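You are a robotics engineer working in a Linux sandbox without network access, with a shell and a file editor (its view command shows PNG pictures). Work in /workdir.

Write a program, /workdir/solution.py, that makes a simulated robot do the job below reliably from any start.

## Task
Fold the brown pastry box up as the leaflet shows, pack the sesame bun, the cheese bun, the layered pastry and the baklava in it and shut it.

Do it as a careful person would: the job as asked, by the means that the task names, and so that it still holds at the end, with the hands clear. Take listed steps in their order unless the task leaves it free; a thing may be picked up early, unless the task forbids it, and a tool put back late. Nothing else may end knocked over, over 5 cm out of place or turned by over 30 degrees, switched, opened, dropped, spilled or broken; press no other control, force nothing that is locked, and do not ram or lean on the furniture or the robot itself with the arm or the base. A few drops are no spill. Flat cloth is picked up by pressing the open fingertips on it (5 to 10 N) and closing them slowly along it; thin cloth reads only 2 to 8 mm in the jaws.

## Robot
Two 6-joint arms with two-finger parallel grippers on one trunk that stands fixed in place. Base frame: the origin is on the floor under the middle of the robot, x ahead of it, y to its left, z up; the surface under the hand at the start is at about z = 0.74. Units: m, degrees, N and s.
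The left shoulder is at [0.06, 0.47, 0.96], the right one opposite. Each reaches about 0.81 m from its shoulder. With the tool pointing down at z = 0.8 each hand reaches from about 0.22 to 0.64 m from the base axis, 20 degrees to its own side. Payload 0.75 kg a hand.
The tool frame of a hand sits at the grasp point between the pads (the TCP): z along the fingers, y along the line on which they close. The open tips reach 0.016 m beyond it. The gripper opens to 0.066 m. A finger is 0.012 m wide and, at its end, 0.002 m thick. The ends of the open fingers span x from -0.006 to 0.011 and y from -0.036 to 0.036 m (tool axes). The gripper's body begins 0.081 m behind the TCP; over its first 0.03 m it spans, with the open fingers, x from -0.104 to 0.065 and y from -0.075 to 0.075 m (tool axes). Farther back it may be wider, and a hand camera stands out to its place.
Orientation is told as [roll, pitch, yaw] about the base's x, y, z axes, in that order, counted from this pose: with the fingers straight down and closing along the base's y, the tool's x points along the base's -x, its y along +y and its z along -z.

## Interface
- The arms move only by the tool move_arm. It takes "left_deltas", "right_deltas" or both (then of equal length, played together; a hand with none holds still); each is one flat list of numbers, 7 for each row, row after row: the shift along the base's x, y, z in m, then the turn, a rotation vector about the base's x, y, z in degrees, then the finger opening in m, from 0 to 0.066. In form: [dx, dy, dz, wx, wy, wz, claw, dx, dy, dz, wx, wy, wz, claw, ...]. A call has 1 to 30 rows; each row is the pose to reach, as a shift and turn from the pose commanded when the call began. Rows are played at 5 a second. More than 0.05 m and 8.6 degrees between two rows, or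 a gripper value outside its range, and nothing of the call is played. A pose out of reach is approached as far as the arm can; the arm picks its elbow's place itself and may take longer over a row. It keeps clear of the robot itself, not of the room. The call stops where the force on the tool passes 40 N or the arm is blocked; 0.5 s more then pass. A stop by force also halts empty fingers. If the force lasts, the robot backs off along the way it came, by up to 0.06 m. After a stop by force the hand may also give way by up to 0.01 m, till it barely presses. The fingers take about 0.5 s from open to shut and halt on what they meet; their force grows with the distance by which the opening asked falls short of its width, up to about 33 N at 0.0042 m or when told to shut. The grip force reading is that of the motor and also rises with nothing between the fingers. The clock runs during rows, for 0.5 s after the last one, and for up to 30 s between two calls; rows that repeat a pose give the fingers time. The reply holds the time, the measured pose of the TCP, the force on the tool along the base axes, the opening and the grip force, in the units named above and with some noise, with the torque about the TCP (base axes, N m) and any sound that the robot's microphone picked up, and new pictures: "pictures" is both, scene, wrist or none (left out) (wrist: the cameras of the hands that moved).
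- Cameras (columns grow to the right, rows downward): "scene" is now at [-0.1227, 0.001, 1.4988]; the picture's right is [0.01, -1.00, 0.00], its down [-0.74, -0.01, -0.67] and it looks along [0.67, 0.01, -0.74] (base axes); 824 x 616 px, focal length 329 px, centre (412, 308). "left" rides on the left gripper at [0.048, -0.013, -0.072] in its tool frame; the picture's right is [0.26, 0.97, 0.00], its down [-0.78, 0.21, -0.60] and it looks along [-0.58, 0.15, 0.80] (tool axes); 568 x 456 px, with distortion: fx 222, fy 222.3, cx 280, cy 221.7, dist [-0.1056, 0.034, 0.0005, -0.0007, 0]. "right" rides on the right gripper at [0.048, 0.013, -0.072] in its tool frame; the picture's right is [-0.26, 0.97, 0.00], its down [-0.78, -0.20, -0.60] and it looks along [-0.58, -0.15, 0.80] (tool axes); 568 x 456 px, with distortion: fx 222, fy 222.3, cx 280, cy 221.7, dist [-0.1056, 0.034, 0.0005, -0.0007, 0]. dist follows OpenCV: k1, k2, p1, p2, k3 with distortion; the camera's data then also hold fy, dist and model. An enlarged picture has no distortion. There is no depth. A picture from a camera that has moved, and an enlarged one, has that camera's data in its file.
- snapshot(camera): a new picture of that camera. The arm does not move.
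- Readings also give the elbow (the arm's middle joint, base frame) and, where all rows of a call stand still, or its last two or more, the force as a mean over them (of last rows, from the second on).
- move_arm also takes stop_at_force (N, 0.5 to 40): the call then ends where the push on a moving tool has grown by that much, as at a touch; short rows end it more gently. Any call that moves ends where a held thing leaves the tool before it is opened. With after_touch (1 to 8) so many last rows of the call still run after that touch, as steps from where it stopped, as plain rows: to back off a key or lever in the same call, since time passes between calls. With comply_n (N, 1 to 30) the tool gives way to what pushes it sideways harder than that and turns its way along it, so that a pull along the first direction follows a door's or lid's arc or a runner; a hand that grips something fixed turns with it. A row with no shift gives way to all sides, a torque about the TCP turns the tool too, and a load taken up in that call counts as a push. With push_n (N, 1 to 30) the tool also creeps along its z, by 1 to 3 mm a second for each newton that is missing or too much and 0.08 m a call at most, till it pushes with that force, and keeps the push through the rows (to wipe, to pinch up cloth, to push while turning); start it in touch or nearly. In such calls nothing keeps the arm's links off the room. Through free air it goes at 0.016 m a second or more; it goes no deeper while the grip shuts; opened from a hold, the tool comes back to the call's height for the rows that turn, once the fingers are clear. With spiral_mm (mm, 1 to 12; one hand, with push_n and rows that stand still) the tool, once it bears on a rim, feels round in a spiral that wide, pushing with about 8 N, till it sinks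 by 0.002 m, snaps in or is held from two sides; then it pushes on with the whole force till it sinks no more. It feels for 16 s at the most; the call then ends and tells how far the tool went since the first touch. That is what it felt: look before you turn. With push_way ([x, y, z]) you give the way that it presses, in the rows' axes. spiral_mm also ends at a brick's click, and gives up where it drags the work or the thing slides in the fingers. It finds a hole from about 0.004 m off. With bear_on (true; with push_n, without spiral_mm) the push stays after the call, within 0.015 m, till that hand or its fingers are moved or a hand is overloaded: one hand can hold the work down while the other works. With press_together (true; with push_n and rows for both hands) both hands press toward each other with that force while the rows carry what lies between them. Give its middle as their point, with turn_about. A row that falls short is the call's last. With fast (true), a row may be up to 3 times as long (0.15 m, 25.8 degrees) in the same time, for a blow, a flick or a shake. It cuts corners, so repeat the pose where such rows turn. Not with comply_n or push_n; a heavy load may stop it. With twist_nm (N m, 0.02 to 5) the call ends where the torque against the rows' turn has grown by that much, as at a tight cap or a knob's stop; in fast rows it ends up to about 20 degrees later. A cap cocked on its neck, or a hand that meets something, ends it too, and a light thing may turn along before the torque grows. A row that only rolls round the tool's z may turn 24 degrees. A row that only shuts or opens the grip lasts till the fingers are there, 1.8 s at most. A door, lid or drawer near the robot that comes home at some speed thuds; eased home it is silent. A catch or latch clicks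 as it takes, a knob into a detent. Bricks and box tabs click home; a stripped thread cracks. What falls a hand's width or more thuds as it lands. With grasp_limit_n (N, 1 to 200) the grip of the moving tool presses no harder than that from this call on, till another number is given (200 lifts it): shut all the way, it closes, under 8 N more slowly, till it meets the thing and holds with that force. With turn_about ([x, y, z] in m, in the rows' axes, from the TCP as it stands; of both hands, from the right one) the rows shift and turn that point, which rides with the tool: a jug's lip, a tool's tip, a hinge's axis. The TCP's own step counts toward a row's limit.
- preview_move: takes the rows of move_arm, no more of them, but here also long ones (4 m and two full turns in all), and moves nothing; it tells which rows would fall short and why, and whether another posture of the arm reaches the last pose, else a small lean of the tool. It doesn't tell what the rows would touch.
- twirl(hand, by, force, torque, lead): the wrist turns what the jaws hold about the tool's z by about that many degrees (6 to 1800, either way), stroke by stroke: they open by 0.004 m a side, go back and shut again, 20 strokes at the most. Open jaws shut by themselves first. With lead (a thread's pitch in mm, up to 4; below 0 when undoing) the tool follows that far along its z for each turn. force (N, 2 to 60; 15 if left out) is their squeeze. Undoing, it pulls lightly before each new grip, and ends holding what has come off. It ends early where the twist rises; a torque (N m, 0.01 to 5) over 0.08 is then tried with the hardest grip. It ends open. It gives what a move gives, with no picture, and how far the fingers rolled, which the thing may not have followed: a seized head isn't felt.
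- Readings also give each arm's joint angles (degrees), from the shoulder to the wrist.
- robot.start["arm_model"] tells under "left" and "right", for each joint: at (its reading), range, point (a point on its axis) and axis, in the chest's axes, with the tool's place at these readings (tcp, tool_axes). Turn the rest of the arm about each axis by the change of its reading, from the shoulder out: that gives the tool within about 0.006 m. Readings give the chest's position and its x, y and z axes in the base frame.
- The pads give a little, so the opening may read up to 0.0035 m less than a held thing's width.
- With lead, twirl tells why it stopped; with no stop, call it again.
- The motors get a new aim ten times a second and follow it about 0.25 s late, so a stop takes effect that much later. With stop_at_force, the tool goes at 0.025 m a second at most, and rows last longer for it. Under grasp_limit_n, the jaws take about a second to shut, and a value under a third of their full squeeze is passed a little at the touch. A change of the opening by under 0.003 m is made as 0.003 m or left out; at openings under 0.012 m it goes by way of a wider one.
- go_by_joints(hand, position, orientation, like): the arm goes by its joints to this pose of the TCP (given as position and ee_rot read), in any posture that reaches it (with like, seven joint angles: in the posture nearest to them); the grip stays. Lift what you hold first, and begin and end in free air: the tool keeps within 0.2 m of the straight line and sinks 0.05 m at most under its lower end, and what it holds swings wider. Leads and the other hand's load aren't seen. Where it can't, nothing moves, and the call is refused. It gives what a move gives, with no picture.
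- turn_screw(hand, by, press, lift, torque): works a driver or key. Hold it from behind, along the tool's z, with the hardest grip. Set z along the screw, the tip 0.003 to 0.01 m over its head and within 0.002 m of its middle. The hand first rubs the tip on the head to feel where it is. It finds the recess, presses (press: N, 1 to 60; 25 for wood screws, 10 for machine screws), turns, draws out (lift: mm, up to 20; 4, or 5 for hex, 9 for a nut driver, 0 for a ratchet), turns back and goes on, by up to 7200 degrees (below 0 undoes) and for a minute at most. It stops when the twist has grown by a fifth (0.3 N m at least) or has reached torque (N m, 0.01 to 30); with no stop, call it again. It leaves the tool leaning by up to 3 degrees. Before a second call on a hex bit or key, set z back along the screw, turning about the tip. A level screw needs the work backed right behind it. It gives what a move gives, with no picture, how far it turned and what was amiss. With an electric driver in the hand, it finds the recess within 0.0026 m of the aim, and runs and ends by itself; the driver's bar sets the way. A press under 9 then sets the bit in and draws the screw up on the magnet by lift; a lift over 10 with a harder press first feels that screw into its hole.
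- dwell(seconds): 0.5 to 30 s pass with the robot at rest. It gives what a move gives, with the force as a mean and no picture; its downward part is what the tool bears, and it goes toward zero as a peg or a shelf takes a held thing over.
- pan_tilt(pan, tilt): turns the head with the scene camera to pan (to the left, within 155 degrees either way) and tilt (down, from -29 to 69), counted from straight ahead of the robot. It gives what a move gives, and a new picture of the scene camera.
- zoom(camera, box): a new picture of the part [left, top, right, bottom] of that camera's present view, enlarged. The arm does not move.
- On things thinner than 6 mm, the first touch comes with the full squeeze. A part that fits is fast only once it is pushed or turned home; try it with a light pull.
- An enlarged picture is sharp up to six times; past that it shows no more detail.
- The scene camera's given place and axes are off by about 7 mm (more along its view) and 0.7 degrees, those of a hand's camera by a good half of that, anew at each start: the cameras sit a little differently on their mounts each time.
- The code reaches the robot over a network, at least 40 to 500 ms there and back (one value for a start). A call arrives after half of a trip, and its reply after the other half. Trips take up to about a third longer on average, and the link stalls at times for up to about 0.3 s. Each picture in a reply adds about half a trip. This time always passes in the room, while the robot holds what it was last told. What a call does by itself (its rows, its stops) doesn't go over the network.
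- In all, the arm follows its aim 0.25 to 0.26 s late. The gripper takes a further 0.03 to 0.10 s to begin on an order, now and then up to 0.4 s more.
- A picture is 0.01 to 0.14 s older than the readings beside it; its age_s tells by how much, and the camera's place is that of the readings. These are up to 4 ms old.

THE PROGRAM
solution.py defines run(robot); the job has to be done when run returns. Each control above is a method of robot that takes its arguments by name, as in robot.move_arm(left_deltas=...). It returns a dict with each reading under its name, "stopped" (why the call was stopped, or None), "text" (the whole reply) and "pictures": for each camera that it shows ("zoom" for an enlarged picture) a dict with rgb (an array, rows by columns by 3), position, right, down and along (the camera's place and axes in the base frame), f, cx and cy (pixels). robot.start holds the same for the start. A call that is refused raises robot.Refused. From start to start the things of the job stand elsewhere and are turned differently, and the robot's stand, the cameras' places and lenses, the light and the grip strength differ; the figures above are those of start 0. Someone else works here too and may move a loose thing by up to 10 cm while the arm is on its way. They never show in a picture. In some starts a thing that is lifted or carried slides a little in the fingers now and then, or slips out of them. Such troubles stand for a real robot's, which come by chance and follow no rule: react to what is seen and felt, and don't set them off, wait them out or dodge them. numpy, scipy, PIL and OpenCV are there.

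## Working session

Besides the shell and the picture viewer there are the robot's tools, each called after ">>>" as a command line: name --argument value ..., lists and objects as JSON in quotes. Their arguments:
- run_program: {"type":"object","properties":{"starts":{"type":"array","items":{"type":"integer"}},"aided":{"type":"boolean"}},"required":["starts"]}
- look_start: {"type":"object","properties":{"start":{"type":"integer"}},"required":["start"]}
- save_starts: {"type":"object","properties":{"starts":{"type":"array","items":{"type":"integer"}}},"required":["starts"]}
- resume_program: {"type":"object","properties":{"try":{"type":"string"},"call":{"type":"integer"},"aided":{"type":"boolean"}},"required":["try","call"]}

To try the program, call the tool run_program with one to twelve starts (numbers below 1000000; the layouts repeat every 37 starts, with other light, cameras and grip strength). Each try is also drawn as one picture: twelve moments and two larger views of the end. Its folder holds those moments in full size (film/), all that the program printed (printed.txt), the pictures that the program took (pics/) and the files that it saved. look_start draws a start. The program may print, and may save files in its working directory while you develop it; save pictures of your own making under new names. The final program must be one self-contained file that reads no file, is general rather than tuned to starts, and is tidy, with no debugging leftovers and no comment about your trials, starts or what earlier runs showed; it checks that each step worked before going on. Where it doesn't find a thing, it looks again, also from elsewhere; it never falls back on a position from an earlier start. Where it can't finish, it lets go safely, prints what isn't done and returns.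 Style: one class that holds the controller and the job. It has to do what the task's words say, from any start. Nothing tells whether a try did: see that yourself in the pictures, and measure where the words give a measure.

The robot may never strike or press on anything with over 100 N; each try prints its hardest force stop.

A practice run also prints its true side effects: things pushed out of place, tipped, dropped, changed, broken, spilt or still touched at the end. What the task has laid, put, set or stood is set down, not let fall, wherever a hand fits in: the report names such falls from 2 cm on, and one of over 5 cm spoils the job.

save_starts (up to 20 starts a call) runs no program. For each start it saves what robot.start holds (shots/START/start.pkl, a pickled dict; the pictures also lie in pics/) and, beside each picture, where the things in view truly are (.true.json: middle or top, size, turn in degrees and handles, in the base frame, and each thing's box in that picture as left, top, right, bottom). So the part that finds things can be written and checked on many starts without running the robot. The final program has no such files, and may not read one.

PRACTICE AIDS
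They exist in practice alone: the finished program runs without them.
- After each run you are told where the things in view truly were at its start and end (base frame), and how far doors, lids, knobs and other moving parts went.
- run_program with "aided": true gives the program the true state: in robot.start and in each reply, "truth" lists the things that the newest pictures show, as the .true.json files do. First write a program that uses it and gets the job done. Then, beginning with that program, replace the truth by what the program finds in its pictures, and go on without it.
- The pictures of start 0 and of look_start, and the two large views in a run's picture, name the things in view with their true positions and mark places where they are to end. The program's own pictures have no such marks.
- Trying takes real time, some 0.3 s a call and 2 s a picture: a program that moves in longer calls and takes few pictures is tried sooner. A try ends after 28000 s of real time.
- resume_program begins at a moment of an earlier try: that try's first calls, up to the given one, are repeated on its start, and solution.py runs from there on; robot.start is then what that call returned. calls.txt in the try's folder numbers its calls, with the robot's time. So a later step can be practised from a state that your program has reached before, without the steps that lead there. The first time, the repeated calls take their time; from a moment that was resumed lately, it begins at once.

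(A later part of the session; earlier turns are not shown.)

```bash
cd /workdir; cat > lg3.sh <<'E'
#!/bin/bash
# lg3.sh RUNGLOB [hide-regex] [width]
for d in /workdir/runs/$1*; do echo "#### $d"; grep -Ev "^shot|^left|^right|^scene${2:+|$2}" $d/log.txt | sed -E 's/ +/ /g; s/\[ /[/g' | cut -c1-${3:-200}; done
E
chmod +x lg3.sh; ./lg3.sh 071_start1 '' 170; ./lg3.sh 071_start7 '^\[' 230
```

```text
#### /workdir/runs/071_start1
===== s0 call 0 t 0.0
 > look:calibrate [11] true [0.452, 0.129, 0.741] -12.0 tilt 0 est-true [-3.9 0.4] -12.1 q 0.98 
 > look:calibrate [19] true [0.452, 0.129, 0.741] -12.0 tilt 0 est-true [-5.7 -2.2] -12.2 q 0.99 
cal cost 19.0 [0.6 1.3 0.8 1.2 1.3 1.5 1. 1.1 0.6 1.5 0.9 0.8 1.7]
 > cal [19] true [0.452, 0.129, 0.741] -12.0 tilt 0 est-true [-5.7 -2.2] -12.2 
===== s1 call 19 t 68.0
 bring_to [355. 170. 0.] from [446.3 126.8 -12.2]
 > look:confirm_box [21] true [0.452, 0.129, 0.741] -12.0 tilt 0 est-true [-5.8 -2.2] -12.2 q 0.99 
[22] hover:1026 l B [-32.6 28.9 12. ] err [-2.6 -1.1 -5. ] F [-0.7 -0.1 1.7] g 59.9 q [40 40 88 -1 51 27]
[23] press_down:1040 l B [-32. 28.2 3.1] err [-2. -1.8 0.1] F [-6.1 2.4 18.3] g 59.6 q [40 42 86 -1 51 27]
 > look:hold_floor [24] true [0.452, 0.129, 0.741] -12.0 tilt 0 est-true [-5.1 -2.6] -12.2 q 0.99 
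[25] slide:1073 l B [-142.5 48.5 3.8] err [3.4 0.7 0.8] F [3.3 -1.3 4.9] g 59.9 q [46 27 116 -1 36 47]
 > look:bring_to [28] true [0.375, 0.159, 0.741] -14.0 tilt 0 est-true [-5.6 -1.9] -14.5 q 0.98 
 > look:confirm_box [31] true [0.375, 0.159, 0.742] -14.0 tilt 0 est-true [-5.7 -1.8] -14.5 q 0.99 
[32] hover:1026 l B [-19.5 29.5 10.3] err [-0.2 -0.5 -6.7] F [-0.5 -0.6 1.5] g 59.9 q [43 31 106 -1 42 27]
[33] press_down:1040 l B [-21.1 32.1 3.4] err [-1.9 2.1 0.4] F [-0.8 0.2 16. ] g 59.9 q [43 32 106 -1 41 28]
 > look:hold_floor [34] true [0.375, 0.159, 0.741] -14.0 tilt 0 est-true [-5.7 -1.8] -14.5 q 0.99 
[35] slide:1073 l B [-50.3 34.4 3.7] err [-4.8 1.3 0.7] F [1.4 -0.9 4.8] g 59.9 q [45 29 113 -1 38 46]
 > look:bring_to [38] true [0.361, 0.166, 0.741] -15.0 tilt 0 est-true [-6.2 -1.5] -15.3 q 0.99 
[39] slide:1073 l B [-44.9 24.6 3.5] err [-6.2 -0.5 0.5] F [0.8 -1. 3.6] g 59.9 q [46 28 114 -1 37 64]
 > look:bring_to [42] true [0.359, 0.166, 0.741] -15.0 tilt 0 est-true [-5.9 -1.7] -15.4 q 0.99 
[43] slide:1073 l B [-49.8 17.9 3.6] err [-7.2 -2.7 0.6] F [0.5 -2.9 4.6] g 59.9 q [48 28 115 -1 36 82]
 > look:bring_to [46] true [0.359, 0.166, 0.741] -15.0 tilt 0 est-true [-5.8 -1.8] -15.4 q 0.99 
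[47] slide:1073 l B [-53.5 10.9 3.5] err [-6.9 -3. 0.5] F [0.2 -2.2 3.2] g 59.9 q [49 28 115 -1 36 100]
 > look:bring_to [50] true [0.36, 0.167, 0.741] -15.0 tilt 0 est-true [-5.7 -2.3] -15.3 q 0.98 
Starting over, as the box does not slide to where it is needed.
[51] let_go:825 l B [-50.6 12. 36.5] err [-3.1 -1.3 3.5] F [-1.3 -0.7 -1.7] g 66.1 q [49 23 115 -2 42 101]
 > look:take_stock [54] true [0.361, 0.167, 0.742] -15.0 tilt 0 est-true [-6.5 -1.9] -15.2 q 0.99 
 bring_to [355. 170. 0.] from [354.5 165.1 -15.2]
 > look:confirm_box [56] true [0.361, 0.167, 0.742] -15.0 tilt 0 est-true [-6.5 -2. ] -15.2 q 0.98 
[57] hover:1026 l B [-5.9 30. 11.9] err [-1.3 -0.2 -5.1] F [0.6 -0.4 1.7] g 59.9 q [43 31 107 -1 42 26]
[58] press_down:1040 l B [-5.6 29.9 3.3] err [-1. -0.2 0.3] F [-0.8 1.5 17.1] g 59.9 q [43 32 107 -1 40 26]
 > look:hold_floor [59] true [0.361, 0.167, 0.741] -15.0 tilt 0 est-true [-6.4 -2. ] -15.3 q 0.99 
[60] slide:1073 l B [-17.9 31.6 3.2] err [-3.8 -1.3 0.2] F [0.8 -0.4 4.7] g 60.1 q [43 30 110 -1 39 43]
 > look:bring_to [63] true [0.358, 0.169, 0.741] -15.0 tilt 0 est-true [-6.2 -1.6] -14.8 q 0.99 
[64] slide:1073 l B [-22.2 27.2 3.5] err [-6. -3.5 0.5] F [0.4 -2.9 6. ] g 59.9 q [44 30 111 -1 39 60]
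 > look:bring_to [67] true [0.357, 0.17, 0.741] -15.0 tilt 0 est-true [-6.4 -1.8] -14.8 q 0.99 
[68] slide:1073 l B [-26. 21.3 3.3] err [-7.4 -6.9 0.3] F [-0.8 -3.9 5.2] g 59.8 q [45 29 112 -1 38 78]
 > look:bring_to [71] true [0.357, 0.17, 0.741] -15.0 tilt 0 est-true [-6.1 -1.5] -14.8 q 0.99 
[72] slide:1073 l B [-28. 18.5 3.3] err [-6. -5.6 0.3] F [-1.4 -2.1 5.4] g 59.9 q [46 29 112 -1 38 95]
 > look:bring_to [75] true [0.359, 0.173, 0.741] -14.0 tilt 0 est-true [-5.6 -1.9] -14.7 q 0.99 
[76] slide:1073 l B [-32.9 7.9 3.6] err [-6.4 -5. 0.6] F [-3.8 -0.8 8.2] g 60.1 q [47 29 112 -1 38 112]
 > look:bring_to [79] true [0.357, 0.169, 0.741] -14.0 tilt 0 est-true [-6.1 -1.4] -14.3 q 0.99 
Starting over, as the box does not slide to where it is needed.
[80] let_go:825 l B [-24. 14.7 33.7] err [0.9 -2.3 0.7] F [0.2 -0.8 -1.5] g 66.1 q [46 25 111 -1 42 112]
 > look:take_stock [83] true [0.357, 0.169, 0.742] -14.0 tilt 0 est-true [-6.2 -1.3] -14.2 q 0.97 
 bring_to [355. 170. 0.] from [350.8 167.7 -14.2]
 > look:confirm_box [85] true [0.357, 0.169, 0.742] -14.0 tilt 0 est-true [-6.1 -1.4] -14.3 q 0.99 
[86] hover:1026 l B [-2.9 29.8 10.3] err [-1.9 -0.3 -6.7] F [0.1 0.2 2. ] g 59.9 q [43 31 107 -1 41 27]
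[87] press_down:1040 l B [-3.4 30.3 3.4] err [-2.4 0.2 0.4] F [-0.3 0.7 15.7] g 59.8 q [43 32 107 -1 40 28]
 > look:hold_floor [88] true [0.357, 0.169, 0.741] -14.0 tilt 0 est-true [-6.1 -1.4] -14.3 q 0.99 
[89] slide:1073 l B [-12.4 30.3 3.6] err [-7.1 -2. 0.6] F [-2.9 -0.8 5.8] g 60.1 q [43 31 109 -1 40 44]
 > look:bring_to [92] true [0.357, 0.171, 0.741] -14.0 tilt 0 est-true [-5.9 -1.9] -14.2 q 0.99 
[93] slide:1073 l B [-17.2 26.8 3.9] err [-7.9 -3.6 0.9] F [-1.5 -0.7 2.9] g 59.9 q [44 30 110 -1 40 60]
 > look:bring_to [96] true [0.359, 0.172, 0.741] -14.0 tilt 0 est-true [-6.4 -2.1] -14.1 q 0.98 
[97] slide:1073 l B [-21.1 23.1 3.6] err [-5.7 -3. 0.6] F [1.1 -2.2 1.8] g 59.9 q [44 30 111 -1 39 76]
 > look:bring_to [100] true [0.36, 0.173, 0.741] -14.0 tilt 0 est-true [-5.7 -2.3] -14.0 q 0.99 
[101] slide:1073 l B [-27.1 15.4 3.4] err [-5.1 -3.6 0.4] F [0.4 -1.9 3.5] g 59.9 q [45 30 111 -1 38 92]
 > look:bring_to [104] true [0.36, 0.173, 0.741] -14.0 tilt 0 est-true [-5.4 -2.2] -14.0 q 0.99 
[105] slide:1073 l B [-31.9 7.6 3.6] err [-6.1 -3.9 0.6] F [-2. -0.4 2.3] g 59.9 q [47 30 111 -1 38 110]
 > look:bring_to [108] true [0.36, 0.174, 0.741] -14.0 tilt 0 est-true [-5.6 -2.2] -14.0 q 0.99 
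Starting over, as the box does not slide to where it is needed.
[109] let_go:825 l B [-25.1 9.1 37.3] err [0.2 -1.5 4.3] F [-0.9 -1.3 -1.9] g 66.1 q [46 25 110 -1 43 109]
 > look:take_stock [112] true [0.361, 0.174, 0.742] -14.0 tilt 0 est-true [-6.5 -2.2] -13.9 q 0.99 
 bring_to [355. 170. 0.] from [354.5 171.8 -13.9]
 > look:confirm_box [114] true [0.361, 0.174, 0.742] -14.0 tilt 0 est-true [-6.5 -2.3] -14.0 q 0.99 
[115] hover:1026 l B [-5.4 29.2 11.5] err [-0.8 -1. -5.5] F [1.8 -0.1 1.9] g 59.9 q [42 30 108 -1 41 27]
[116] press_down:1040 l B [-6.1 29.2 3.2] err [-1.5 -1. 0.2] F [0.2 0.9 18.3] g 59.8 q [42 31 108 -1 40 27]
 > look:hold_floor [117] true [0.361, 0.174, 0.741] -14.0 tilt 0 est-true [-6.4 -2.2] -14.0 q 0.99 
[118] slide:1073 l B [-15.2 25.6 3.5] err [-3.7 -0.3 0.5] F [1.5 -1. 5.8] g 59.9 q [43 30 110 -1 39 43]
 > look:bring_to [121] true [0.36, 0.173, 0.741] -14.0 tilt 0 est-true [-6.4 -1.5] -13.9 q 0.99 
[122] slide:1073 l B [-21.6 19.9 3.5] err [-6.3 -1.6 0.5] F [0.3 -0.8 5.7] g 59.8 q [44 30 110 -1 39 60]
 > look:bring_to [125] true [0.359, 0.172, 0.741] -14.0 tilt 0 est-true [-5.6 -1.7] -13.9 q 0.99 
[126] slide:1073 l B [-26.2 15.7 3.4] err [-7.1 -2.2 0.4] F [-0.5 -2. 1.9] g 59.9 q [45 30 111 -1 39 76]
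 > look:bring_to [129] true [0.36, 0.172, 0.741] -14.0 tilt 0 est-true [-5.7 -1.7] -13.8 q 0.99 
[130] slide:1073 l B [-30.1 8.4 3.6] err [-7.1 -3.3 0.6] F [-1.2 -1.4 2.4] g 59.9 q [47 30 111 -1 39 93]
 > look:bring_to [133] true [0.361, 0.172, 0.741] -14.0 tilt 0 est-true [-6.2 -1.5] -13.8 q 0.99 
[134] slide:1073 l B [-32. -0.4 3.7] err [-6.8 -5. 0.7] F [-4. -0.1 5.8] g 59.8 q [48 30 110 -1 39 109]
 > look:bring_to [137] true [0.362, 0.172, 0.741] -13.0 tilt 0 est-true [-5.5 -1.9] -13.5 q 0.99 
Starting over, as the box does not slide to where it is needed.
[138] let_go:825 l B [-25.5 2.3 37. ] err [1.5 -2.3 4. ] F [-1.1 -0.3 -1.8] g 65.9 q [47 26 109 -2 44 109]
 > look:take_stock [141] true [0.363, 0.172, 0.741] -13.0 tilt 0 est-true [-6. -1.6] -13.4 q 0.99 
 bring_to [355. 170. 0.] from [357. 170.4 -13.4]
 > look:confirm_box [143] true [0.363, 0.172, 0.741] -13.0 tilt 0 est-true [-5.9 -1.7] -13.4 q 0.99 
[144] hover:1026 l B [-7.5 29.4 11.9] err [-0.3 -0.7 -5.1] F [0.2 0.3 0.8] g 59.8 q [42 30 108 -1 41 27]
[145] press_down:1040 l B [-8.1 29.6 3.1] err [-0.9 -0.4 0.1] F [0.2 -0.8 17.7] g 59.8 q [42 31 108 -1 40 28]
 > look:hold_floor [146] true [0.363, 0.172, 0.741] -13.0 tilt 0 est-true [-5.9 -1.7] -13.5 q 0.99 
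[147] slide:1073 l B [-21.2 25.7 3.5] err [-4.4 -0.6 0.5] F [0.2 -2.4 5.8] g 59.8 q [43 30 110 -1 39 44]
 > look:bring_to [150] true [0.357, 0.172, 0.741] -13.0 tilt 0 est-true [-6.2 -2.3] -12.8 q 0.98 
[151] slide:1073 l B [-17. 24.2 3.4] err [-4.3 -2.2 0.4] F [2.2 -2.9 6.2] g 59.8 q [44 30 111 -1 38 59]
 > look:bring_to [154] true [0.35, 0.169, 0.741] -12.0 tilt 0 est-true [-6.1 -2.2] -12.4 q 0.98 
[155] slide:1073 l B [0.1 45.4 3.3] err [2.3 10.9 0.3] F [1.5 2.3 5.9] g 59.9 q [41 30 111 -1 38 71]
 > look:bring_to [158] true [0.35, 0.169, 0.741] -12.0 tilt 0 est-true [-5.7 -2.4] -12.3 q 0.99 
[159] slide:1073 l B [0.5 46.4 3.5] err [0.3 7.2 0.5] F [0.1 0.3 1. ] g 59.8 q [41 30 111 -1 39 84]
 > look:bring_to [162] true [0.355, 0.171, 0.741] -12.0 tilt 0 est-true [-6.2 -2.3] -12.0 q 0.99 
[163] slide:1073 l B [-9.4 40.6 3.4] err [-4. 3.3 0.4] F [0.6 -0.5 1.1] g 59.8 q [42 29 112 -1 38 98]
 > look:bring_to [166] true [0.353, 0.173, 0.741] -12.0 tilt 0 est-true [-5.6 -2. ] -11.9 q 0.99 
Starting over, as the box does not slide to where it is needed.
[167] let_go:825 l B [-5.1 37.4 34.2] err [-1.6 2. 1.2] F [-0.5 -1.1 -1.8] g 65.9 q [42 25 111 -1 43 98]
 > look:take_stock [170] true [0.354, 0.172, 0.742] -12.0 tilt 0 est-true [-6.3 -1.3] -11.8 q 0.98 
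FAILED raising the sides a side does not stay up
 > end [171] true [0.354, 0.172, 0.742] -12.0 tilt 0 est-true [-6.3 -1.3] -11.8 
#### /workdir/runs/071_start7
===== s0 call 0 t 0.0
 > look:calibrate [11] true [0.502, 0.209, 0.741] 5.0 tilt 0 est-true [1.7 -7.6] 5.1 q 0.99 
 > look:calibrate [19] true [0.502, 0.209, 0.741] 5.0 tilt 0 est-true [3.1 -2.1] 4.7 q 0.99 
cal cost 42.5 [0.6 1.9 2.4 1.5 2.8 2.4 1.4 1.9 2.8 1.5 2.1 2.9 0.8]
 > cal [19] true [0.502, 0.209, 0.741] 5.0 tilt 0 est-true [3.1 -2.1] 4.7 
===== s1 call 19 t 69.7
 bring_to [355. 170. 0.] from [505.1 206.9 4.7]
 > look:confirm_box [21] true [0.502, 0.209, 0.741] 5.0 tilt 0 est-true [3. -2.1] 4.7 q 0.99 
 > look:hold_floor [24] true [0.502, 0.209, 0.741] 5.0 tilt 0 est-true [3.1 -2.1] 4.7 q 0.99 
 > look:bring_to [28] true [0.394, 0.186, 0.741] 9.0 tilt 0 est-true [1.7 -1.9] 8.0 q 0.98 
 > look:confirm_box [31] true [0.394, 0.186, 0.742] 9.0 tilt 0 est-true [1.6 -1.9] 8.0 q 0.98 
 > look:hold_floor [34] true [0.395, 0.185, 0.741] 9.0 tilt 0 est-true [1.3 -1.5] 8.0 q 0.98 
 > look:bring_to [36] true [0.367, 0.175, 0.741] 8.0 tilt 0 est-true [1.2 -0.9] 7.3 q 0.98 
 > look:bring_to [38] true [0.36, 0.176, 0.741] 7.0 tilt 0 est-true [0.9 -1.5] 6.4 q 0.98 
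 > look:bring_to [40] true [0.36, 0.176, 0.741] 7.0 tilt 0 est-true [0.7 -1.5] 6.3 q 0.98 
 > look:bring_to [42] true [0.36, 0.176, 0.741] 7.0 tilt 0 est-true [0.6 -1.5] 6.3 q 0.99 
Starting over, as the box does not slide to where it is needed.
 > look:take_stock [46] true [0.36, 0.176, 0.742] 7.0 tilt 0 est-true [1.2 -0.9] 6.3 q 0.99 S+=0/1
 bring_to [355. 170. 0.] from [361.2 175.1 6.3]
 > look:confirm_box [48] true [0.36, 0.176, 0.742] 7.0 tilt 0 est-true [1.1 -0.9] 6.3 q 0.99 S+=0/1
 > look:hold_floor [51] true [0.36, 0.176, 0.741] 7.0 tilt 0 est-true [1.1 -1. ] 6.3 q 0.99 S+=0/1
 > look:bring_to [53] true [0.36, 0.176, 0.741] 7.0 tilt 0 est-true [1. -1.2] 6.2 q 0.99 S+=0/1
 > look:bring_to [55] true [0.36, 0.175, 0.741] 7.0 tilt 0 est-true [1.3 -0.8] 6.0 q 0.98 S+=0/1
 > look:bring_to [57] true [0.36, 0.175, 0.741] 7.0 tilt 0 est-true [1. -1.3] 5.9 q 0.99 S+=0/1
 > look:bring_to [59] true [0.358, 0.171, 0.741] 6.0 tilt 0 est-true [0.9 -0.7] 5.3 q 0.98 S+=0/1
 > look:bring_to [61] true [0.358, 0.171, 0.741] 6.0 tilt 0 est-true [0.9 -0.7] 5.3 q 0.98 S+=0/1
 > look:confirm_box [65] true [0.358, 0.171, 0.742] 6.0 tilt 0 est-true [0.8 -0.9] 5.3 q 0.99 S+=0/1
 > look:raise_side [68] true [0.358, 0.171, 0.741] 6.0 tilt 0 est-true [0.8 -0.8] 5.3 q 0.99 S+=0/1
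 > look:pry [76] true [0.356, 0.171, 0.741] 7.0 tilt 0 est-true [1.2 -0.7] 6.0 q 0.94 S+=7/8
 > look:check [85] true [0.355, 0.17, 0.741] 7.0 tilt 0 est-true [0.7 -0.6] 6.5 q 0.93 S+=89/88 E+f=-41/-41 E+b=-41/-41
 bring_to [400. 175. 0.] from [355.7 169.4 6.5]
 > look:confirm_box [87] true [0.355, 0.17, 0.741] 7.0 tilt 0 est-true [0.6 -0.7] 6.5 q 0.88 S+=89/88 E+f=-41/-41 E+b=-41/-41
 > look:hold_floor [90] true [0.355, 0.17, 0.741] 7.0 tilt 0 est-true [0.6 -0.6] 6.5 q 0.97 S+=89/88 E+f=-41/-41 E+b=-41/-41
 > look:bring_to [92] true [0.4, 0.178, 0.741] 6.0 tilt 0 est-true [1.1 -1.5] 4.9 q 0.95 S+=88/88 E+f=-41/-41 E+b=-41/-41
 > look:bring_to [94] true [0.408, 0.182, 0.741] 5.0 tilt 0 est-true [0.9 -1.3] 4.7 q 0.97 S+=88/88 E+f=-40/-41 E+b=-41/-41
 > look:bring_to [96] true [0.403, 0.179, 0.741] 5.0 tilt 0 est-true [1.5 -2. ] 4.2 q 0.97 S+=88/88 E+f=-40/-41 E+b=-41/-41
 > look:bring_to [98] true [0.402, 0.177, 0.741] 4.0 tilt 0 est-true [1.6 -1.9] 3.6 q 0.95 S+=88/88 E+f=-40/-41 E+b=-41/-41
 > look:bring_to [100] true [0.402, 0.176, 0.741] 4.0 tilt 0 est-true [0.9 -1.2] 3.2 q 0.95 S+=88/88 E+f=-40/-41 E+b=-40/-41
 > look:confirm_box [104] true [0.402, 0.175, 0.742] 4.0 tilt 0 est-true [1.6 -1.1] 3.2 q 0.89 S+=88/88 E+f=-40/-41 E+b=-40/-41
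STOPPED None ['right hand out of reach, approached as far as the arm can: row 5 (row 5: joint 2 at its end (1 is at the shoulder); short by 0.022 m and 3.0 degrees)']
Starting over, as the arm was stopped: out of reach.
RESYNC right [-13.3 -19.1 -49.1]
 > look:take_stock [110] true [0.396, 0.163, 0.742] 2.0 tilt 0 est-true [1.9 -1.8] 1.0 q 0.89 S+=88/88 S-=0/-1 E+f=-40/-41 E+b=-40/-41 E-f=0/3 E-b=0/4
 bring_to [400. 175. 0.] from [397.9 161.2 1. ]
 > look:confirm_box [112] true [0.396, 0.163, 0.742] 2.0 tilt 0 est-true [1.7 -1.9] 1.0 q 0.91 S+=88/88 S-=0/-1 E+f=-40/-41 E+b=-40/-41 E-f=0/3 E-b=0/4
 > look:hold_floor [115] true [0.396, 0.163, 0.741] 2.0 tilt 0 est-true [1.8 -1.8] 1.0 q 0.98 S+=88/88 S-=0/-1 E+f=-40/-41 E+b=-40/-41 E-f=0/3 E-b=0/4
 > look:bring_to [117] true [0.398, 0.172, 0.741] 1.0 tilt 0 est-true [1.4 -2. ] 0.3 q 0.97 S+=88/88 S-=0/-1 E+f=-40/-41 E+b=-40/-41 E-f=0/3 E-b=0/4
 > look:confirm_box [121] true [0.399, 0.172, 0.741] 1.0 tilt 0 est-true [1.7 -1.8] 0.4 q 0.89 S+=88/88 S-=0/-1 E+f=-40/-41 E+b=-40/-41 E-f=0/3 E-b=0/4
 > look:raise_side [124] true [0.399, 0.172, 0.741] 1.0 tilt 0 est-true [1.7 -1.7] 0.3 q 0.89 S+=88/88 S-=0/-1 E+f=-40/-41 E+b=-40/-41 E-f=0/3 E-b=0/4
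 > look:check [133] true [0.403, 0.172, 0.742] -1.0 tilt 0 est-true [1. -1.6] -1.7 q 0.90 S+=88/88 S-=87/86 E+f=-40/-41 E+b=-40/-41 E-f=-38/-39 E-b=-38/-39
 bring_to [400. 175. 0.] from [404. 170.4 -1.7]
 > look:confirm_box [135] true [0.403, 0.172, 0.742] -1.0 tilt 0 est-true [1.1 -1.6] -1.7 q 0.88 S+=88/88 S-=87/86 E+f=-40/-41 E+b=-40/-41 E-f=-38/-39 E-b=-38/-39
 > look:raise_side [138] true [0.403, 0.172, 0.741] -1.0 tilt 0 est-true [1. -1.2] -1.7 q 0.87 S+=88/88 S-=87/86 E+f=-40/-41 E+b=-40/-41 E-f=-38/-39 E-b=-38/-39
 > look:check [145] true [0.403, 0.171, 0.742] -1.0 tilt 0 est-true [1. -1.7] -1.9 q 0.95 S+=88/88 S-=94/89 E+f=-40/-41 E+b=-40/-41 E-f=-43/-41 E-b=-43/-42
===== s2 call 145 t 306.3
 bring_to [395. 175. 0.] from [404. 169.3 -1.9]
 > look:confirm_box [147] true [0.403, 0.171, 0.742] -1.0 tilt 0 est-true [1. -1.7] -1.9 q 0.88 S+=88/88 S-=94/89 E+f=-40/-41 E+b=-40/-41 E-f=-43/-41 E-b=-43/-42
 > look:fold_ear [150] true [0.403, 0.173, 0.742] -1.0 tilt 0 est-true [1.8 -1.2] -1.8 q 0.87 S+=88/88 S-=94/89 E+f=-40/-41 E+b=-40?/-41 E-f=-43/-41 E-b=-43?/-42
 > look:check [157] true [0.404, 0.174, 0.742] -1.0 tilt 0 est-true [1.5 -1.9] -1.9 q 0.86 S+=89/91 S-=94/89 E+f=-40/-41 E+b=87/87 E-f=-43/-41 E-b=-43/-42
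 > look:check [164] true [0.405, 0.174, 0.742] -1.0 tilt 0 est-true [1.5 -1.7] -2.1 q 0.86 fw=-1.1/0 S+=89/91 S-=92/87 E+f=-40/-41 E+b=87/87 E-f=-43/-41 E-b=88/88
 > look:check [172] true [0.405, 0.174, 0.742] -1.0 tilt 0 est-true [1.2 -1.7] -2.1 q 0.85 S+=90/91 S-=92/87 E+f=87/87 E+b=87/87 E-f=-43/-41 E-b=88/88
 > look:check [180] true [0.405, 0.174, 0.742] -1.0 tilt 0 est-true [1.4 -1.5] -2.1 q 0.88 S+=90/91 S-=88/87 E+f=87/87 E+b=87/87 E-f=87/87 E-b=88/88
===== s3 call 182 t 426.9
 bring_to [350. 160. 0.] from [406.4 172.5 -2.1]
 > look:confirm_box [184] true [0.405, 0.174, 0.742] -1.0 tilt 0 est-true [1.3 -1.5] -2.1 q 0.89 S+=90/91 S-=88/87 E+f=87/87 E+b=87/87 E-f=87/87 E-b=88/88
 > look:hold_floor [187] true [0.406, 0.173, 0.741] -1.0 tilt 0 est-true [0.8 -1.1] -2.1 q 0.90 S+=90/91 S-=88/87 E+f=87/87 E+b=87/87 E-f=87/87 E-b=88/88
 > look:bring_to [189] true [0.36, 0.161, 0.741] -3.0 tilt 0 est-true [-1.7 -1. ] -2.5 q 0.62 S+=89/91 S-=88/87 E+f=87/87 E+b=86/87 E-f=87/87 E-b=88/88
 > look:bring_to [191] true [0.352, 0.16, 0.741] -3.0 tilt 0 est-true [1.3 -0.7] -3.8 q 0.89 S+=89/91 S-=88/87 E+f=87/87 E+b=86/87 E-f=87/87 E-b=88/88
 > look:bring_to [193] true [0.347, 0.16, 0.741] -3.0 tilt 0 est-true [1.1 -0.9] -3.9 q 0.89 S+=89/91 S-=88/87 E+f=87/87 E+b=86/87 E-f=87/87 E-b=88/88
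 > look:bring_to [195] true [0.347, 0.16, 0.741] -3.0 tilt 0 est-true [1. -0.8] -3.8 q 0.91 S+=89/91 S-=88/87 E+f=87/87 E+b=86/87 E-f=87/87 E-b=88/88
 > look:bring_to [197] true [0.347, 0.16, 0.741] -3.0 tilt 0 est-true [0.8 -0.6] -3.8 q 0.88 S+=89/91 S-=88/87 E+f=87/87 E+b=86/87 E-f=87/87 E-b=88/88
 > look:check [207] true [0.347, 0.167, 0.741] -2.0 tilt 0 est-true [1. -0.9] -3.3 q 0.92 top=-0.3/-2 in=-0.1/1 S+=89/91 S-=88/87 E+f=87/87 E+b=86/87 E-f=87/87 E-b=88/88
 bring_to [350. 160. 0.] from [348. 166.1 -3.3]
 > look:bring_to [209] true [0.349, 0.159, 0.741] -2.0 tilt 0 est-true [0.6 -1.1] -3.1 q 0.88 top=-0.3/-2 in=-0.1/1 S+=89/91 S-=88/87 E+f=87/87 E+b=86/87 E-f=87/87 E-b=88/88
 > look:bring_to [211] true [0.348, 0.159, 0.741] -2.0 tilt 0 est-true [1.1 -0.6] -3.1 q 0.86 top=-0.3/-2 in=-0.1/1 S+=89/91 S-=88/87 E+f=87/87 E+b=86/87 E-f=87/87 E-b=88/88
 > look:bring_to [213] true [0.347, 0.161, 0.741] -2.0 tilt 0 est-true [1. -0.4] -3.1 q 0.93 top=-0.3/-2 in=-0.1/1 S+=89/91 S-=88/87 E+f=87/87 E+b=86/87 E-f=87/87 E-b=88/88
 > look:bring_to [215] true [0.347, 0.161, 0.741] -2.0 tilt 0 est-true [1. -0.7] -3.1 q 0.90 top=-0.3/-2 in=-0.1/1 S+=89/91 S-=88/87 E+f=87/87 E+b=86/87 E-f=87/87 E-b=88/88
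 > look:bring_to [217] true [0.347, 0.161, 0.741] -2.0 tilt 0 est-true [1. -1.] -3.1 q 0.92 top=-0.3/-2 in=-0.1/1 S+=89/91 S-=88/87 E+f=87/87 E+b=86/87 E-f=87/87 E-b=88/88
 > look:check [227] true [0.349, 0.165, 0.741] -2.0 tilt 0 est-true [0.7 -1. ] -2.3 q 0.91 fw=0.9/1 top=-0.4/-4 in=-0.3/3 S+=89/91 S-=88/87 E+f=87/87 E+b=86/87 E-f=87/87 E-b=88/88
 bring_to [350. 160. 0.] from [349.7 164. -2.3]
 > look:bring_to [229] true [0.35, 0.161, 0.741] -1.0 tilt 0 est-true [0.6 -1.3] -2.2 q 0.87 fw=0.6/1 top=-0.4/-4 in=-0.3/3 S+=89/91 S-=88/87 E+f=87/87 E+b=86/87 E-f=87/87 E-b=88/88
 > look:check [239] true [0.351, 0.16, 0.741] -1.0 tilt 0 est-true [0.7 -0.9] -2.1 q 0.90 fw=47.9/47 top=5.1/8 in=5.6/5 S+=89/91 S-=88/87 E+f=87/87 E+b=86/87 E-f=87/87 E-b=88/88
 bring_to [350. 140. 0.] from [351.7 159.1 -2.1]
 > look:bring_to [241] true [0.351, 0.146, 0.741] -1.0 tilt 0 est-true [0.2 -2.2] -2.2 q 0.85 fw=47.0/47 top=5.1/8 in=5.6/5 S+=89/91 S-=88/87 E+f=87/87 E+b=86/87 E-f=87/87 E-b=88/88
STOPPED stopped in row 22 (right hand): the held thing left the tool; the commanded pose is now the measured one ['right hand out of reach, approached as far as the arm can: row 21 (row 21: the arm would meet the other arm; short 
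STOPPED None ['left hand out of reach, approached as far as the arm can: row 1 (row 1: the arm would meet the other arm; short by 0.005 m and 1.0 degrees)']
Starting over, as the arm was stopped: out of reach.
RESYNC left [-16.9 6.2 -14.4]
RESYNC right [-11.6 3.9 -11.3]
 > look:take_stock [256] true [0.329, 0.16, 0.741] -4.0 tilt 0 est-true [3.1 17.1] -4.0 q 0.48 fw=51.6?/21 top=56.0?/55 in=31.7?/12 S+=90?/91 S-=90?/87 E+f=87?/87 E+b=86/87 E-f=87?/87 E-b=87/88
 bring_to [350. 140. 0.] from [332.1 177.1 -4. ]
 > look:confirm_box [260] true [0.329, 0.16, 0.741] -4.0 tilt 0 est-true [2.8 17. ] -4.0 q 0.53 fw=51.6/21 top=56.0/55 in=31.7/12 S+=90/91 S-=90/87 E+f=87/87 E+b=86/87 E-f=87/87 E-b=87/88
 > look:hold_floor [264] true [0.329, 0.16, 0.741] -4.0 tilt 0 est-true [2.7 16.8] -4.0 q 0.55 fw=51.5/21 top=56.0/55 in=31.7/12 S+=90/91 S-=90/87 E+f=87/87 E+b=81/87 E-f=87/87 E-b=81/88
 > look:bring_to [268] true [0.346, 0.124, 0.741] -1.0 tilt 0 est-true [1.7 3. ] -1.6 q 0.49 fw=50.5/21 top=55.8/55 in=31.6/12 S+=90/91 S-=90/87 E+f=87/87 E+b=80/87 E-f=87/87 E-b=81/88
 > look:bring_to [271] true [0.345, 0.135, 0.741] -2.0 tilt 0 est-true [2.5 6.1] -1.8 q 0.45 fw=50.4/21 top=55.8/55 in=31.6/12 S+=90/91 S-=90/87 E+f=87/87 E+b=78/87 E-f=87/87 E-b=81/88
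 > look:check [283] true [0.343, 0.113, 0.742] -2.0 tilt 0 est-true [2.2 8.8] -1.9 q 0.53 fw=51.8?/41 top=56.6?/47 in=31.7?/49 S+=90?/91 S-=90?/87 E+f=87?/87 E+b=69/87 E-f=87?/87 E-b=71/88
 bring_to [350. 140. 0.] from [345.2 121.8 -1.9]
 > look:confirm_box [286] true [0.343, 0.113, 0.742] -2.0 tilt 0 est-true [1.7 7.7] -1.9 q 0.56 fw=51.8/41 top=56.6/47 in=31.7/49 S+=90/91 S-=90/87 E+f=87/87 E+b=69/87 E-f=87/87 E-b=71/88
 > look:hold_floor [290] true [0.343, 0.113, 0.741] -2.0 tilt 0 est-true [1.8 7.4] -1.8 q 0.55 fw=51.8/41 top=56.5/47 in=31.7/49 S+=90/91 S-=90/87 E+f=87/87 E+b=69/87 E-f=87/87 E-b=71/88
 > look:bring_to [293] true [0.347, 0.132, 0.741] -1.0 tilt 0 est-true [2. 6.] -1.4 q 0.56 fw=51.2/41 top=56.4/47 in=31.6/49 S+=90/91 S-=90/87 E+f=87/87 E+b=69/87 E-f=87/87 E-b=71/88
 > look:check [304] true [0.345, 0.125, 0.741] -1.0 tilt 0 est-true [1.8 11.6] -1.7 q 0.43 fw=52.2?/87 top=56.5?/1 in=30.7?/-2 S+=90?/91 S-=90?/87 E+f=87?/87 E+b=69/87 E-f=87?/87 E-b=71/88
 bring_to [350. 140. 0.] from [346.8 136.6 -1.7]
 > look:confirm_box [307] true [0.345, 0.125, 0.741] -1.0 tilt 0 est-true [1.5 10.2] -1.5 q 0.51 fw=52.2/87 top=56.5/1 in=30.7/-2 S+=90/91 S-=90/87 E+f=87/87 E+b=69/87 E-f=87/87 E-b=71/88
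 > look:hold_floor [311] true [0.345, 0.125, 0.741] -1.0 tilt 0 est-true [1.9 9. ] -1.5 q 0.52 fw=52.1/87 top=56.5/1 in=30.7/-2 S+=90/91 S-=90/87 E+f=87/87 E+b=69/87 E-f=87/87 E-b=71/88
 > look:check [322] true [0.342, 0.114, 0.742] -2.0 tilt 0 est-true [2.1 11.2] -2.1 q 0.47 fw=52.2?/40 top=56.5?/48 in=30.7?/47 S+=90?/91 S-=92?/87 E+f=87?/87 E+b=69/87 E-f=89?/87 E-b=71/88
FAILED building the front wall the inner wall does not stay rolled over
 > end [323] true [0.342, 0.114, 0.742] -2.0 tilt 0 est-true [2.1 11.2] -2.1 fw=52.2?/40 top=56.5?/48 in=30.7?/47 S+=90?/91 S-=92?/87 E+f=87?/87 E+b=69/87 E-f=89?/87 E-b=71/88
```

```bash
cd /workdir && stat -c '%w %y %n' runs/071_start*/log.txt runs/071_start*/film.png | cut -c12-19,48-55,70-; grep -E "^\[(6[5-9]|[7-8][0-9]|10[4-9]|12[1-9]|13[0-9]|14[0-5]|19[7-9]|20[0-9]|22[0-9]|23[0-9]|24[0-9]|25[0-6])\]|STOP" runs/071_start7/log.txt | sed -E 's/ +/ /g; s/\[ /[/g' | cut -c1-260
```

```text
01:24:5201:31:2300 runs/071_start1/log.txt
01:24:5001:42:1600 runs/071_start7/log.txt
01:31:3300:00:0000 runs/071_start1/film.png
01:42:3300:00:0000 runs/071_start7/film.png
[66] hover:1026 r B [-19.5 -36.3 17. ] err [-1.6 3.5 -1.1] F [1.6 2.5 1.2] g 0.0 q [60 62 52 25 41 36]
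[67] press_down:1040 r B [-20.4 -38.5 5.7] err [-2.5 1.3 1.6] F [-1. -0.9 24. ] g 0.0 q [60 63 52 26 41 35]
[70] hover:1026 l B [148.3 6. 11.9] err [-1.5 1. -2.4] F [1.1 -0. 1.3] g 66.0 q [33 48 72 1 67 128]
[71] pry:1147 l B [140.6 7. 1.8] err [0.8 2. 1.5] F [23.6 -1.8 1.9] g 66.0 q [34 48 74 1 65 128]
[71] pry:1147 r B [-20.7 -38.7 6.1] err [-2.8 1.1 2. ] F [-10.4 -2.9 24.5] g 0.0 q [60 63 51 25 41 36]
[72] pry:1156 l B [109.2 -6.1 32.8] err [-18.2 -13.1 -3.1] F [5.1 -3.4 -2.5] g 66.0 q [37 43 77 2 69 129]
[72] pry:1156 r B [-20.6 -38.4 5.6] err [-2.7 1.4 1.5] F [1.2 0.5 26.1] g 0.0 q [60 63 51 25 41 36]
[73] pry:1159 l B [152.7 6.1 50.9] err [0.9 1.1 0.7] F [-5.2 4. 0.3] g 66.0 q [33 45 70 1 73 128]
[78] hover:1026 l B [150.2 8.1 11.7] err [1.7 3.1 -2.6] F [-0. -0.1 1.3] g 66.0 q [33 48 73 1 67 129]
[79] pry:1147 l B [138.3 6.6 2.4] err [-0.3 1.6 2.1] F [22.4 -0.3 0. ] g 66.0 q [34 47 76 1 64 129]
[79] pry:1147 r B [-19.7 -38.7 6.2] err [-3. 1.2 2.1] F [-11.6 -1.2 25.9] g 0.0 q [60 63 52 26 41 36]
[80] pry:1156 l B [114.3 3.9 33.8] err [-7. -2.7 -1.1] F [9.2 -2.8 -2.1] g 66.0 q [36 41 80 2 66 130]
[80] pry:1156 r B [-19.6 -38.3 5.6] err [-2.8 1.6 1.5] F [0.5 0.6 27.3] g 0.0 q [60 63 51 26 41 36]
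[81] raise_side:1192 l B [43.7 20.8 18.4] err [-1.2 -4.2 2.6] F [6.5 0.7 25. ] g 19.3 q [38 35 96 3 55 131]
[82] raise_side:1193 l B [95.5 22.3 45.5] err [-2.1 -2.7 -0.7] F [-4.6 2.6 0.1] g 18.9 q [34 38 84 1 65 128]
[88] hover:1026 l B [-7.3 30.5 12.5] err [-1.7 0.5 -4.5] F [1.1 -1. 2.6] g 59.8 q [45 29 109 -5 42 53]
[89] press_down:1040 l B [-8.3 28.8 4.8] err [-2.7 -1.2 1.8] F [-0.7 0.3 18.4] g 59.8 q [45 31 109 -4 41 53]
[105] hover:1026 r B [28.4 -72.4 18.1] err [-0.9 1.7 -0.4] F [-4.6 -4.9 2.6] g 0.0 q [53 67 40 21 46 34]
STOPPED None ['right hand out of reach, approached as far as the arm can: row 5 (row 5: joint 2 at its end (1 is at the shoulder); short by 0.022 m and 3.0 degrees)']
[106] press_down:1040 r B [27.9 -70.9 6.7] err [0. 0. 0.] F [3.3 3.5 15.2] g 0.0 q [53 68 40 23 44 33]
[107] let_go:825 r B [15.3 -92.8 11.2] err [-10.3 -5.2 -20.3] F [5. 8.5 4.9] g 13.1 q [52 62 51 24 42 30]
[122] hover:1026 r B [30.3 -73.8 20.7] err [1.5 1.4 2.2] F [0.4 -1.4 2.2] g 0.0 q [53 63 49 23 40 33]
[123] press_down:1040 r B [28.3 -74.6 6.6] err [-0.5 0.5 2. ] F [1.5 -0.6 27.9] g 0.0 q [53 64 49 23 39 33]
[126] hover:1026 l B [-151.3 5.9 9. ] err [-1.3 0.9 -5.3] F [-0.1 -0.6 2. ] g 66.0 q [58 24 120 -18 33 161]
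[127] pry:1147 l B [-137.3 7.7 -0.5] err [2.7 2.7 -0.8] F [-10. 2.5 1.6] g 66.0 q [56 26 119 -17 32 159]
[127] pry:1147 r B [28.4 -74.6 6.5] err [-0.4 0.6 1.9] F [6.4 -0.4 24.9] g 0.0 q [53 64 49 23 39 34]
[128] pry:1156 l B [-121.9 10.8 35.3] err [2.8 3.1 1.4] F [-4.9 2.1 -4.7] g 66.0 q [54 21 117 -15 38 154]
[128] pry:1156 r B [28.8 -74.3 6.7] err [0. 1. 2.2] F [0.4 -0.6 25.4] g 0.0 q [53 65 48 23 39 34]
[129] raise_side:1192 l B [-42. 20.3 18.1] err [2.8 -4.7 2.3] F [-4.6 -0.9 16.4] g 19.6 q [46 28 111 -13 36 145]
[130] raise_side:1193 l B [-96.8 24.2 49.4] err [0.7 -0.8 3.2] F [2.9 -3.2 -1.1] g 19.3 q [52 19 119 -14 38 151]
[136] hover:1026 r B [29.5 -74.6 19.3] err [-0.5 0.4 0.7] F [-2. -3.4 2.2] g 0.0 q [53 62 50 22 39 37]
[137] press_down:1040 r B [32. -74.1 6.7] err [2. 0.9 2.2] F [-4.4 -6.2 25.3] g 0.0 q [53 64 49 22 38 36]
[140] hover:1026 l B [-111.6 5.4 33.9] err [-0.5 0.4 -4.4] F [1.6 -0.4 1.5] g 59.3 q [52 23 115 -15 38 150]
[141] raise_side:1192 l B [-44.3 24.3 17.8] err [0.5 -0.7 2. ] F [-8.8 2.9 21.2] g 19.6 q [45 28 111 -14 36 142]
[142] raise_side:1193 l B [-96.1 25.3 48.3] err [1.4 0.3 2.1] F [3.6 -2.2 -2.3] g 18.9 q [51 19 120 -15 37 149]
[198] raise_front:1245 l B [-19.6 20.5 6.2] err [1. -1.5 1.3] F [4.8 -2.6 7.3] g 40.7 q [41 25 127 49 17 99]
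[200] hover:1026 r B [1. -212.6 13.7] err [1. 0.9 -1.3] F [0.7 1.5 2. ] g 66.0 q [58 44 80 3 47 57]
[201] raise_front:1248 r B [0.1 -203. 3.5] err [0.1 0.5 2.5] F [-2.6 -12.4 11.3] g 66.0 q [59 47 77 2 48 59]
[201] raise_front:1248 l B [-20.4 21.2 5.8] err [0.2 -0.8 1. ] F [2.5 2.2 7.2] g 40.7 q [41 25 127 49 16 99]
[202] raise_front:1256 r B [-6.2 -123.1 26.3] err [-6.2 4.9 2.3] F [1.3 0.7 2.2] g 66.0 q [59 46 76 21 33 44]
[202] raise_front:1256 l B [-20.2 24.2 5.9] err [0.5 2.2 1. ] F [1.4 0.1 9.4] g 40.5 q [41 25 127 48 17 100]
[203] raise_front:1258 r B [-7.4 -80.1 43.5] err [-7.4 5.9 2.3] F [-1.1 -5. 1.5] g 66.0 q [62 52 61 16 41 52]
[204] raise_front:1259 r B [-1.4 -172.5 126.9] err [-1.4 2.5 1.9] F [1.9 4.8 -1.9] g 66.0 q [56 29 86 19 41 45]
[208] slide:1073 l B [-16.5 7.8 5.8] err [2.1 0.2 0.9] F [-4.6 7.9 18.7] g 40.0 q [43 25 126 46 15 107]
[220] hover:1026 r B [-0.2 -212.9 13.8] err [-0.2 0.6 -1.2] F [1.2 0.6 2.2] g 66.0 q [58 44 79 3 48 55]
[221] raise_front:1248 r B [1.5 -203.7 3.5] err [1.5 -0.2 2.5] F [-2.7 -15.4 11. ] g 66.0 q [58 47 76 2 49 58]
[221] raise_front:1248 l B [-15.9 12. 6.2] err [0.8 -0.4 1.3] F [-1. 6. 13.] g 40.7 q [46 25 127 29 9 139]
[222] raise_front:1256 r B [-4.5 -123.9 24.4] err [-4.5 4.8 0.4] F [0.5 0.6 2.2] g 66.0 q [59 47 75 21 34 43]
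[222] raise_front:1256 l B [-15.5 14.4 5.9] err [1.2 2. 1. ] F [-2.7 5.5 14.3] g 40.7 q [46 25 127 30 9 138]
[223] raise_front:1258 r B [-6.3 -80.7 42.7] err [-6.3 5.3 1.5] F [-2.9 -7.2 1.6] g 66.0 q [61 52 60 16 42 52]
[224] raise_front:1259 r B [0. -173.1 127.5] err [0. 1.9 2.5] F [2.4 4.3 -0.3] g 66.0 q [56 30 84 19 42 44]
[228] slide:1073 l B [-14.5 4.6 5.9] err [3.4 1.2 1. ] F [-5.6 8.5 22.3] g 40.7 q [47 25 126 21 9 150]
[230] raise_front:1245 l B [-15.6 8.9 5.9] err [3.4 1.2 1. ] F [-4.5 6.7 22.1] g 40.5 q [47 25 126 21 9 151]
[232] hover:1026 r B [-0.7 -211.5 13.3] err [-0.7 2. -1.7] F [-0.3 0.4 1. ] g 66.0 q [57 45 78 3 48 54]
[233] raise_front:1248 r B [1.8 -204.1 3.8] err [1.8 -0.6 2.8] F [-1.9 -13.3 9.7] g 66.0 q [58 48 75 2 49 56]
[233] raise_front:1248 l B [-15.2 8.4 5.8] err [3.8 0.8 0.9] F [-3.9 11.4 23.8] g 40.7 q [47 25 126 19 9 152]
[234] raise_front:1256 r B [3. -132.6 22.7] err [3. -3.5 -1.3] F [0.5 -2.5 1.2] g 66.0 q [57 47 75 21 35 42]
[234] raise_front:1256 l B [-14.9 8.5 6. ] err [4.1 0.8 1.1] F [-3.9 6.8 24.5] g 40.7 q [47 25 126 19 9 153]
[235] raise_front:1258 r B [2.9 -93.2 40.8] err [2.9 -7.2 -0.3] F [-7.2 -21.5 7.9] g 66.0 q [60 52 60 16 44 50]
[236] raise_front:1259 r B [0.8 -174.3 127.5] err [0.8 0.7 2.5] F [2.6 4.6 -0.4] g 66.0 q [55 30 84 20 43 42]
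[240] slide:1073 l B [-15.1 -8.1 5.8] err [6.4 5.4 0.9] F [-2.3 7.2 20.3] g 40.7 q [50 27 123 2 10 175]
[242] roll_inner_wall:1278 l B [-15.1 7. 5.8] err [6.5 5.3 0.9] F [-2.6 7.6 23.3] g 40.7 q [50 27 123 1 10 176]
[244] hover:1026 r B [-0.3 -172.2 83.9] err [-0.3 1. -1. ] F [0.9 0.7 2.3] g 66.0 q [47 29 108 55 26 -1]
[245] roll_inner_wall:1285 r B [0.9 -84.2 109. ] err [0.9 2.3 5.4] F [-3.3 -4.7 1.2] g 66.0 q [55 36 88 36 29 26]
STOPPED stopped in row 22 (right hand): the held thing left the tool; the commanded pose is now the measured one ['right hand out of reach, approached as far as the arm can: row 21 (row 21: the arm would meet the other arm; short by 0.005 m and 3.0 degrees)']
STOPPED None ['left hand out of reach, approached as far as the arm can: row 1 (row 1: the arm would meet the other arm; short by 0.005 m and 1.0 degrees)']
[247] roll_inner_wall:1287 r B [8.5 -67.6 26.7] err [0. 0. 0.] F [-2.2 -16.8 5.6] g 27.6 q [73 60 54 -40 59 92]
[247] let_go:825 l B [-14.8 6.8 6. ] err [0. 0. 0.] F [-1.9 7.7 18.3] g 40.3 q [50 27 122 2 11 174]
[248] let_go:825 l B [-13.3 7.1 6.3] err [1.5 0.3 0.3] F [-0.3 6.7 18.5] g 52.4 q [50 27 122 1 11 175]
[251] let_go:825 r B [-19.9 -70.8 51. ] err [-11.7 10.8 -0.4] F [1.7 8.4 -2.5] g 40.0 q [76 56 56 -41 61 93]
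```

```bash
cd /workdir && ls runs/071_start7/pics | tail -32 | grep png | tr '\n' ' '; head -c 600 runs/071_start7/calls.txt; awk 'NR>=145 && NR<=182' runs/071_start7/calls.txt | cut -c1-60
```

```text
328_zoom.png 330_zoom.png 331_zoom.png 334_zoom.png 335_zoom.png 337_zoom.png 338_zoom.png 349_zoom.png 350_zoom.png 352_zoom.png 353_zoom.png 356_zoom.png 357_zoom.png 368_zoom.png 369_zoom.png 370_zoom.png 1 4.9 s move_arm
2 6.2 s pan_tilt
3 9.8 s zoom
4 14.1 s move_arm
5 18.0 s move_arm
6 21.9 s move_arm
7 25.4 s move_arm
8 29.8 s move_arm
9 35.0 s move_arm
10 39.3 s move_arm
11 39.5 s zoom
12 45.3 s move_arm
13 48.4 s move_arm
14 52.3 s move_arm
15 55.8 s move_arm
16 60.0 s move_arm
17 63.5 s move_arm
18 69.7 s move_arm
19 69.9 s zoom
20 73.5 s move_arm
21 73.7 s zoom
22 75.4 s move_arm
23 77.2 s move_arm
24 77.3 s zoom
25 80.5 s move_arm
26 80.8 s zoom
27 81.2 s zoom
28 82.9 s zoom
29 84.8 s move_arm
30 85.9 s move_arm
31 86.1 s zoom
32 88.0 s move_arm
33 89.7 s move_arm
34 89.9 s zoom
35 91.145 306.5 s zoom
146 313.5 s move_arm
147 313.7 s zoom
148 315.4 s move_arm
149 317.2 s move_arm
150 317.4 s zoom
151 323.9 s move_arm
152 325.1 s move_arm
153 327.9 s move_arm
154 334.8 s move_arm
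155 338.8 s move_arm
156 342.3 s move_arm
157 342.5 s zoom
158 346.2 s move_arm
159 347.3 s move_arm
160 350.2 s move_arm
161 357.0 s move_arm
162 360.9 s move_arm
163 363.5 s move_arm
164 363.7 s zoom
165 369.4 s move_arm
166 370.5 s move_arm
167 373.3 s move_arm
168 380.1 s move_arm
169 381.8 s move_arm
170 386.0 s move_arm
171 390.5 s move_arm
172 390.7 s zoom
173 396.3 s move_arm
174 397.4 s move_arm
175 401.0 s move_arm
176 407.8 s move_arm
177 409.5 s move_arm
178 413.6 s move_arm
179 418.0 s move_arm
180 418.2 s zoom
181 420.5 s move_arm
182 426.9 s move_arm
```

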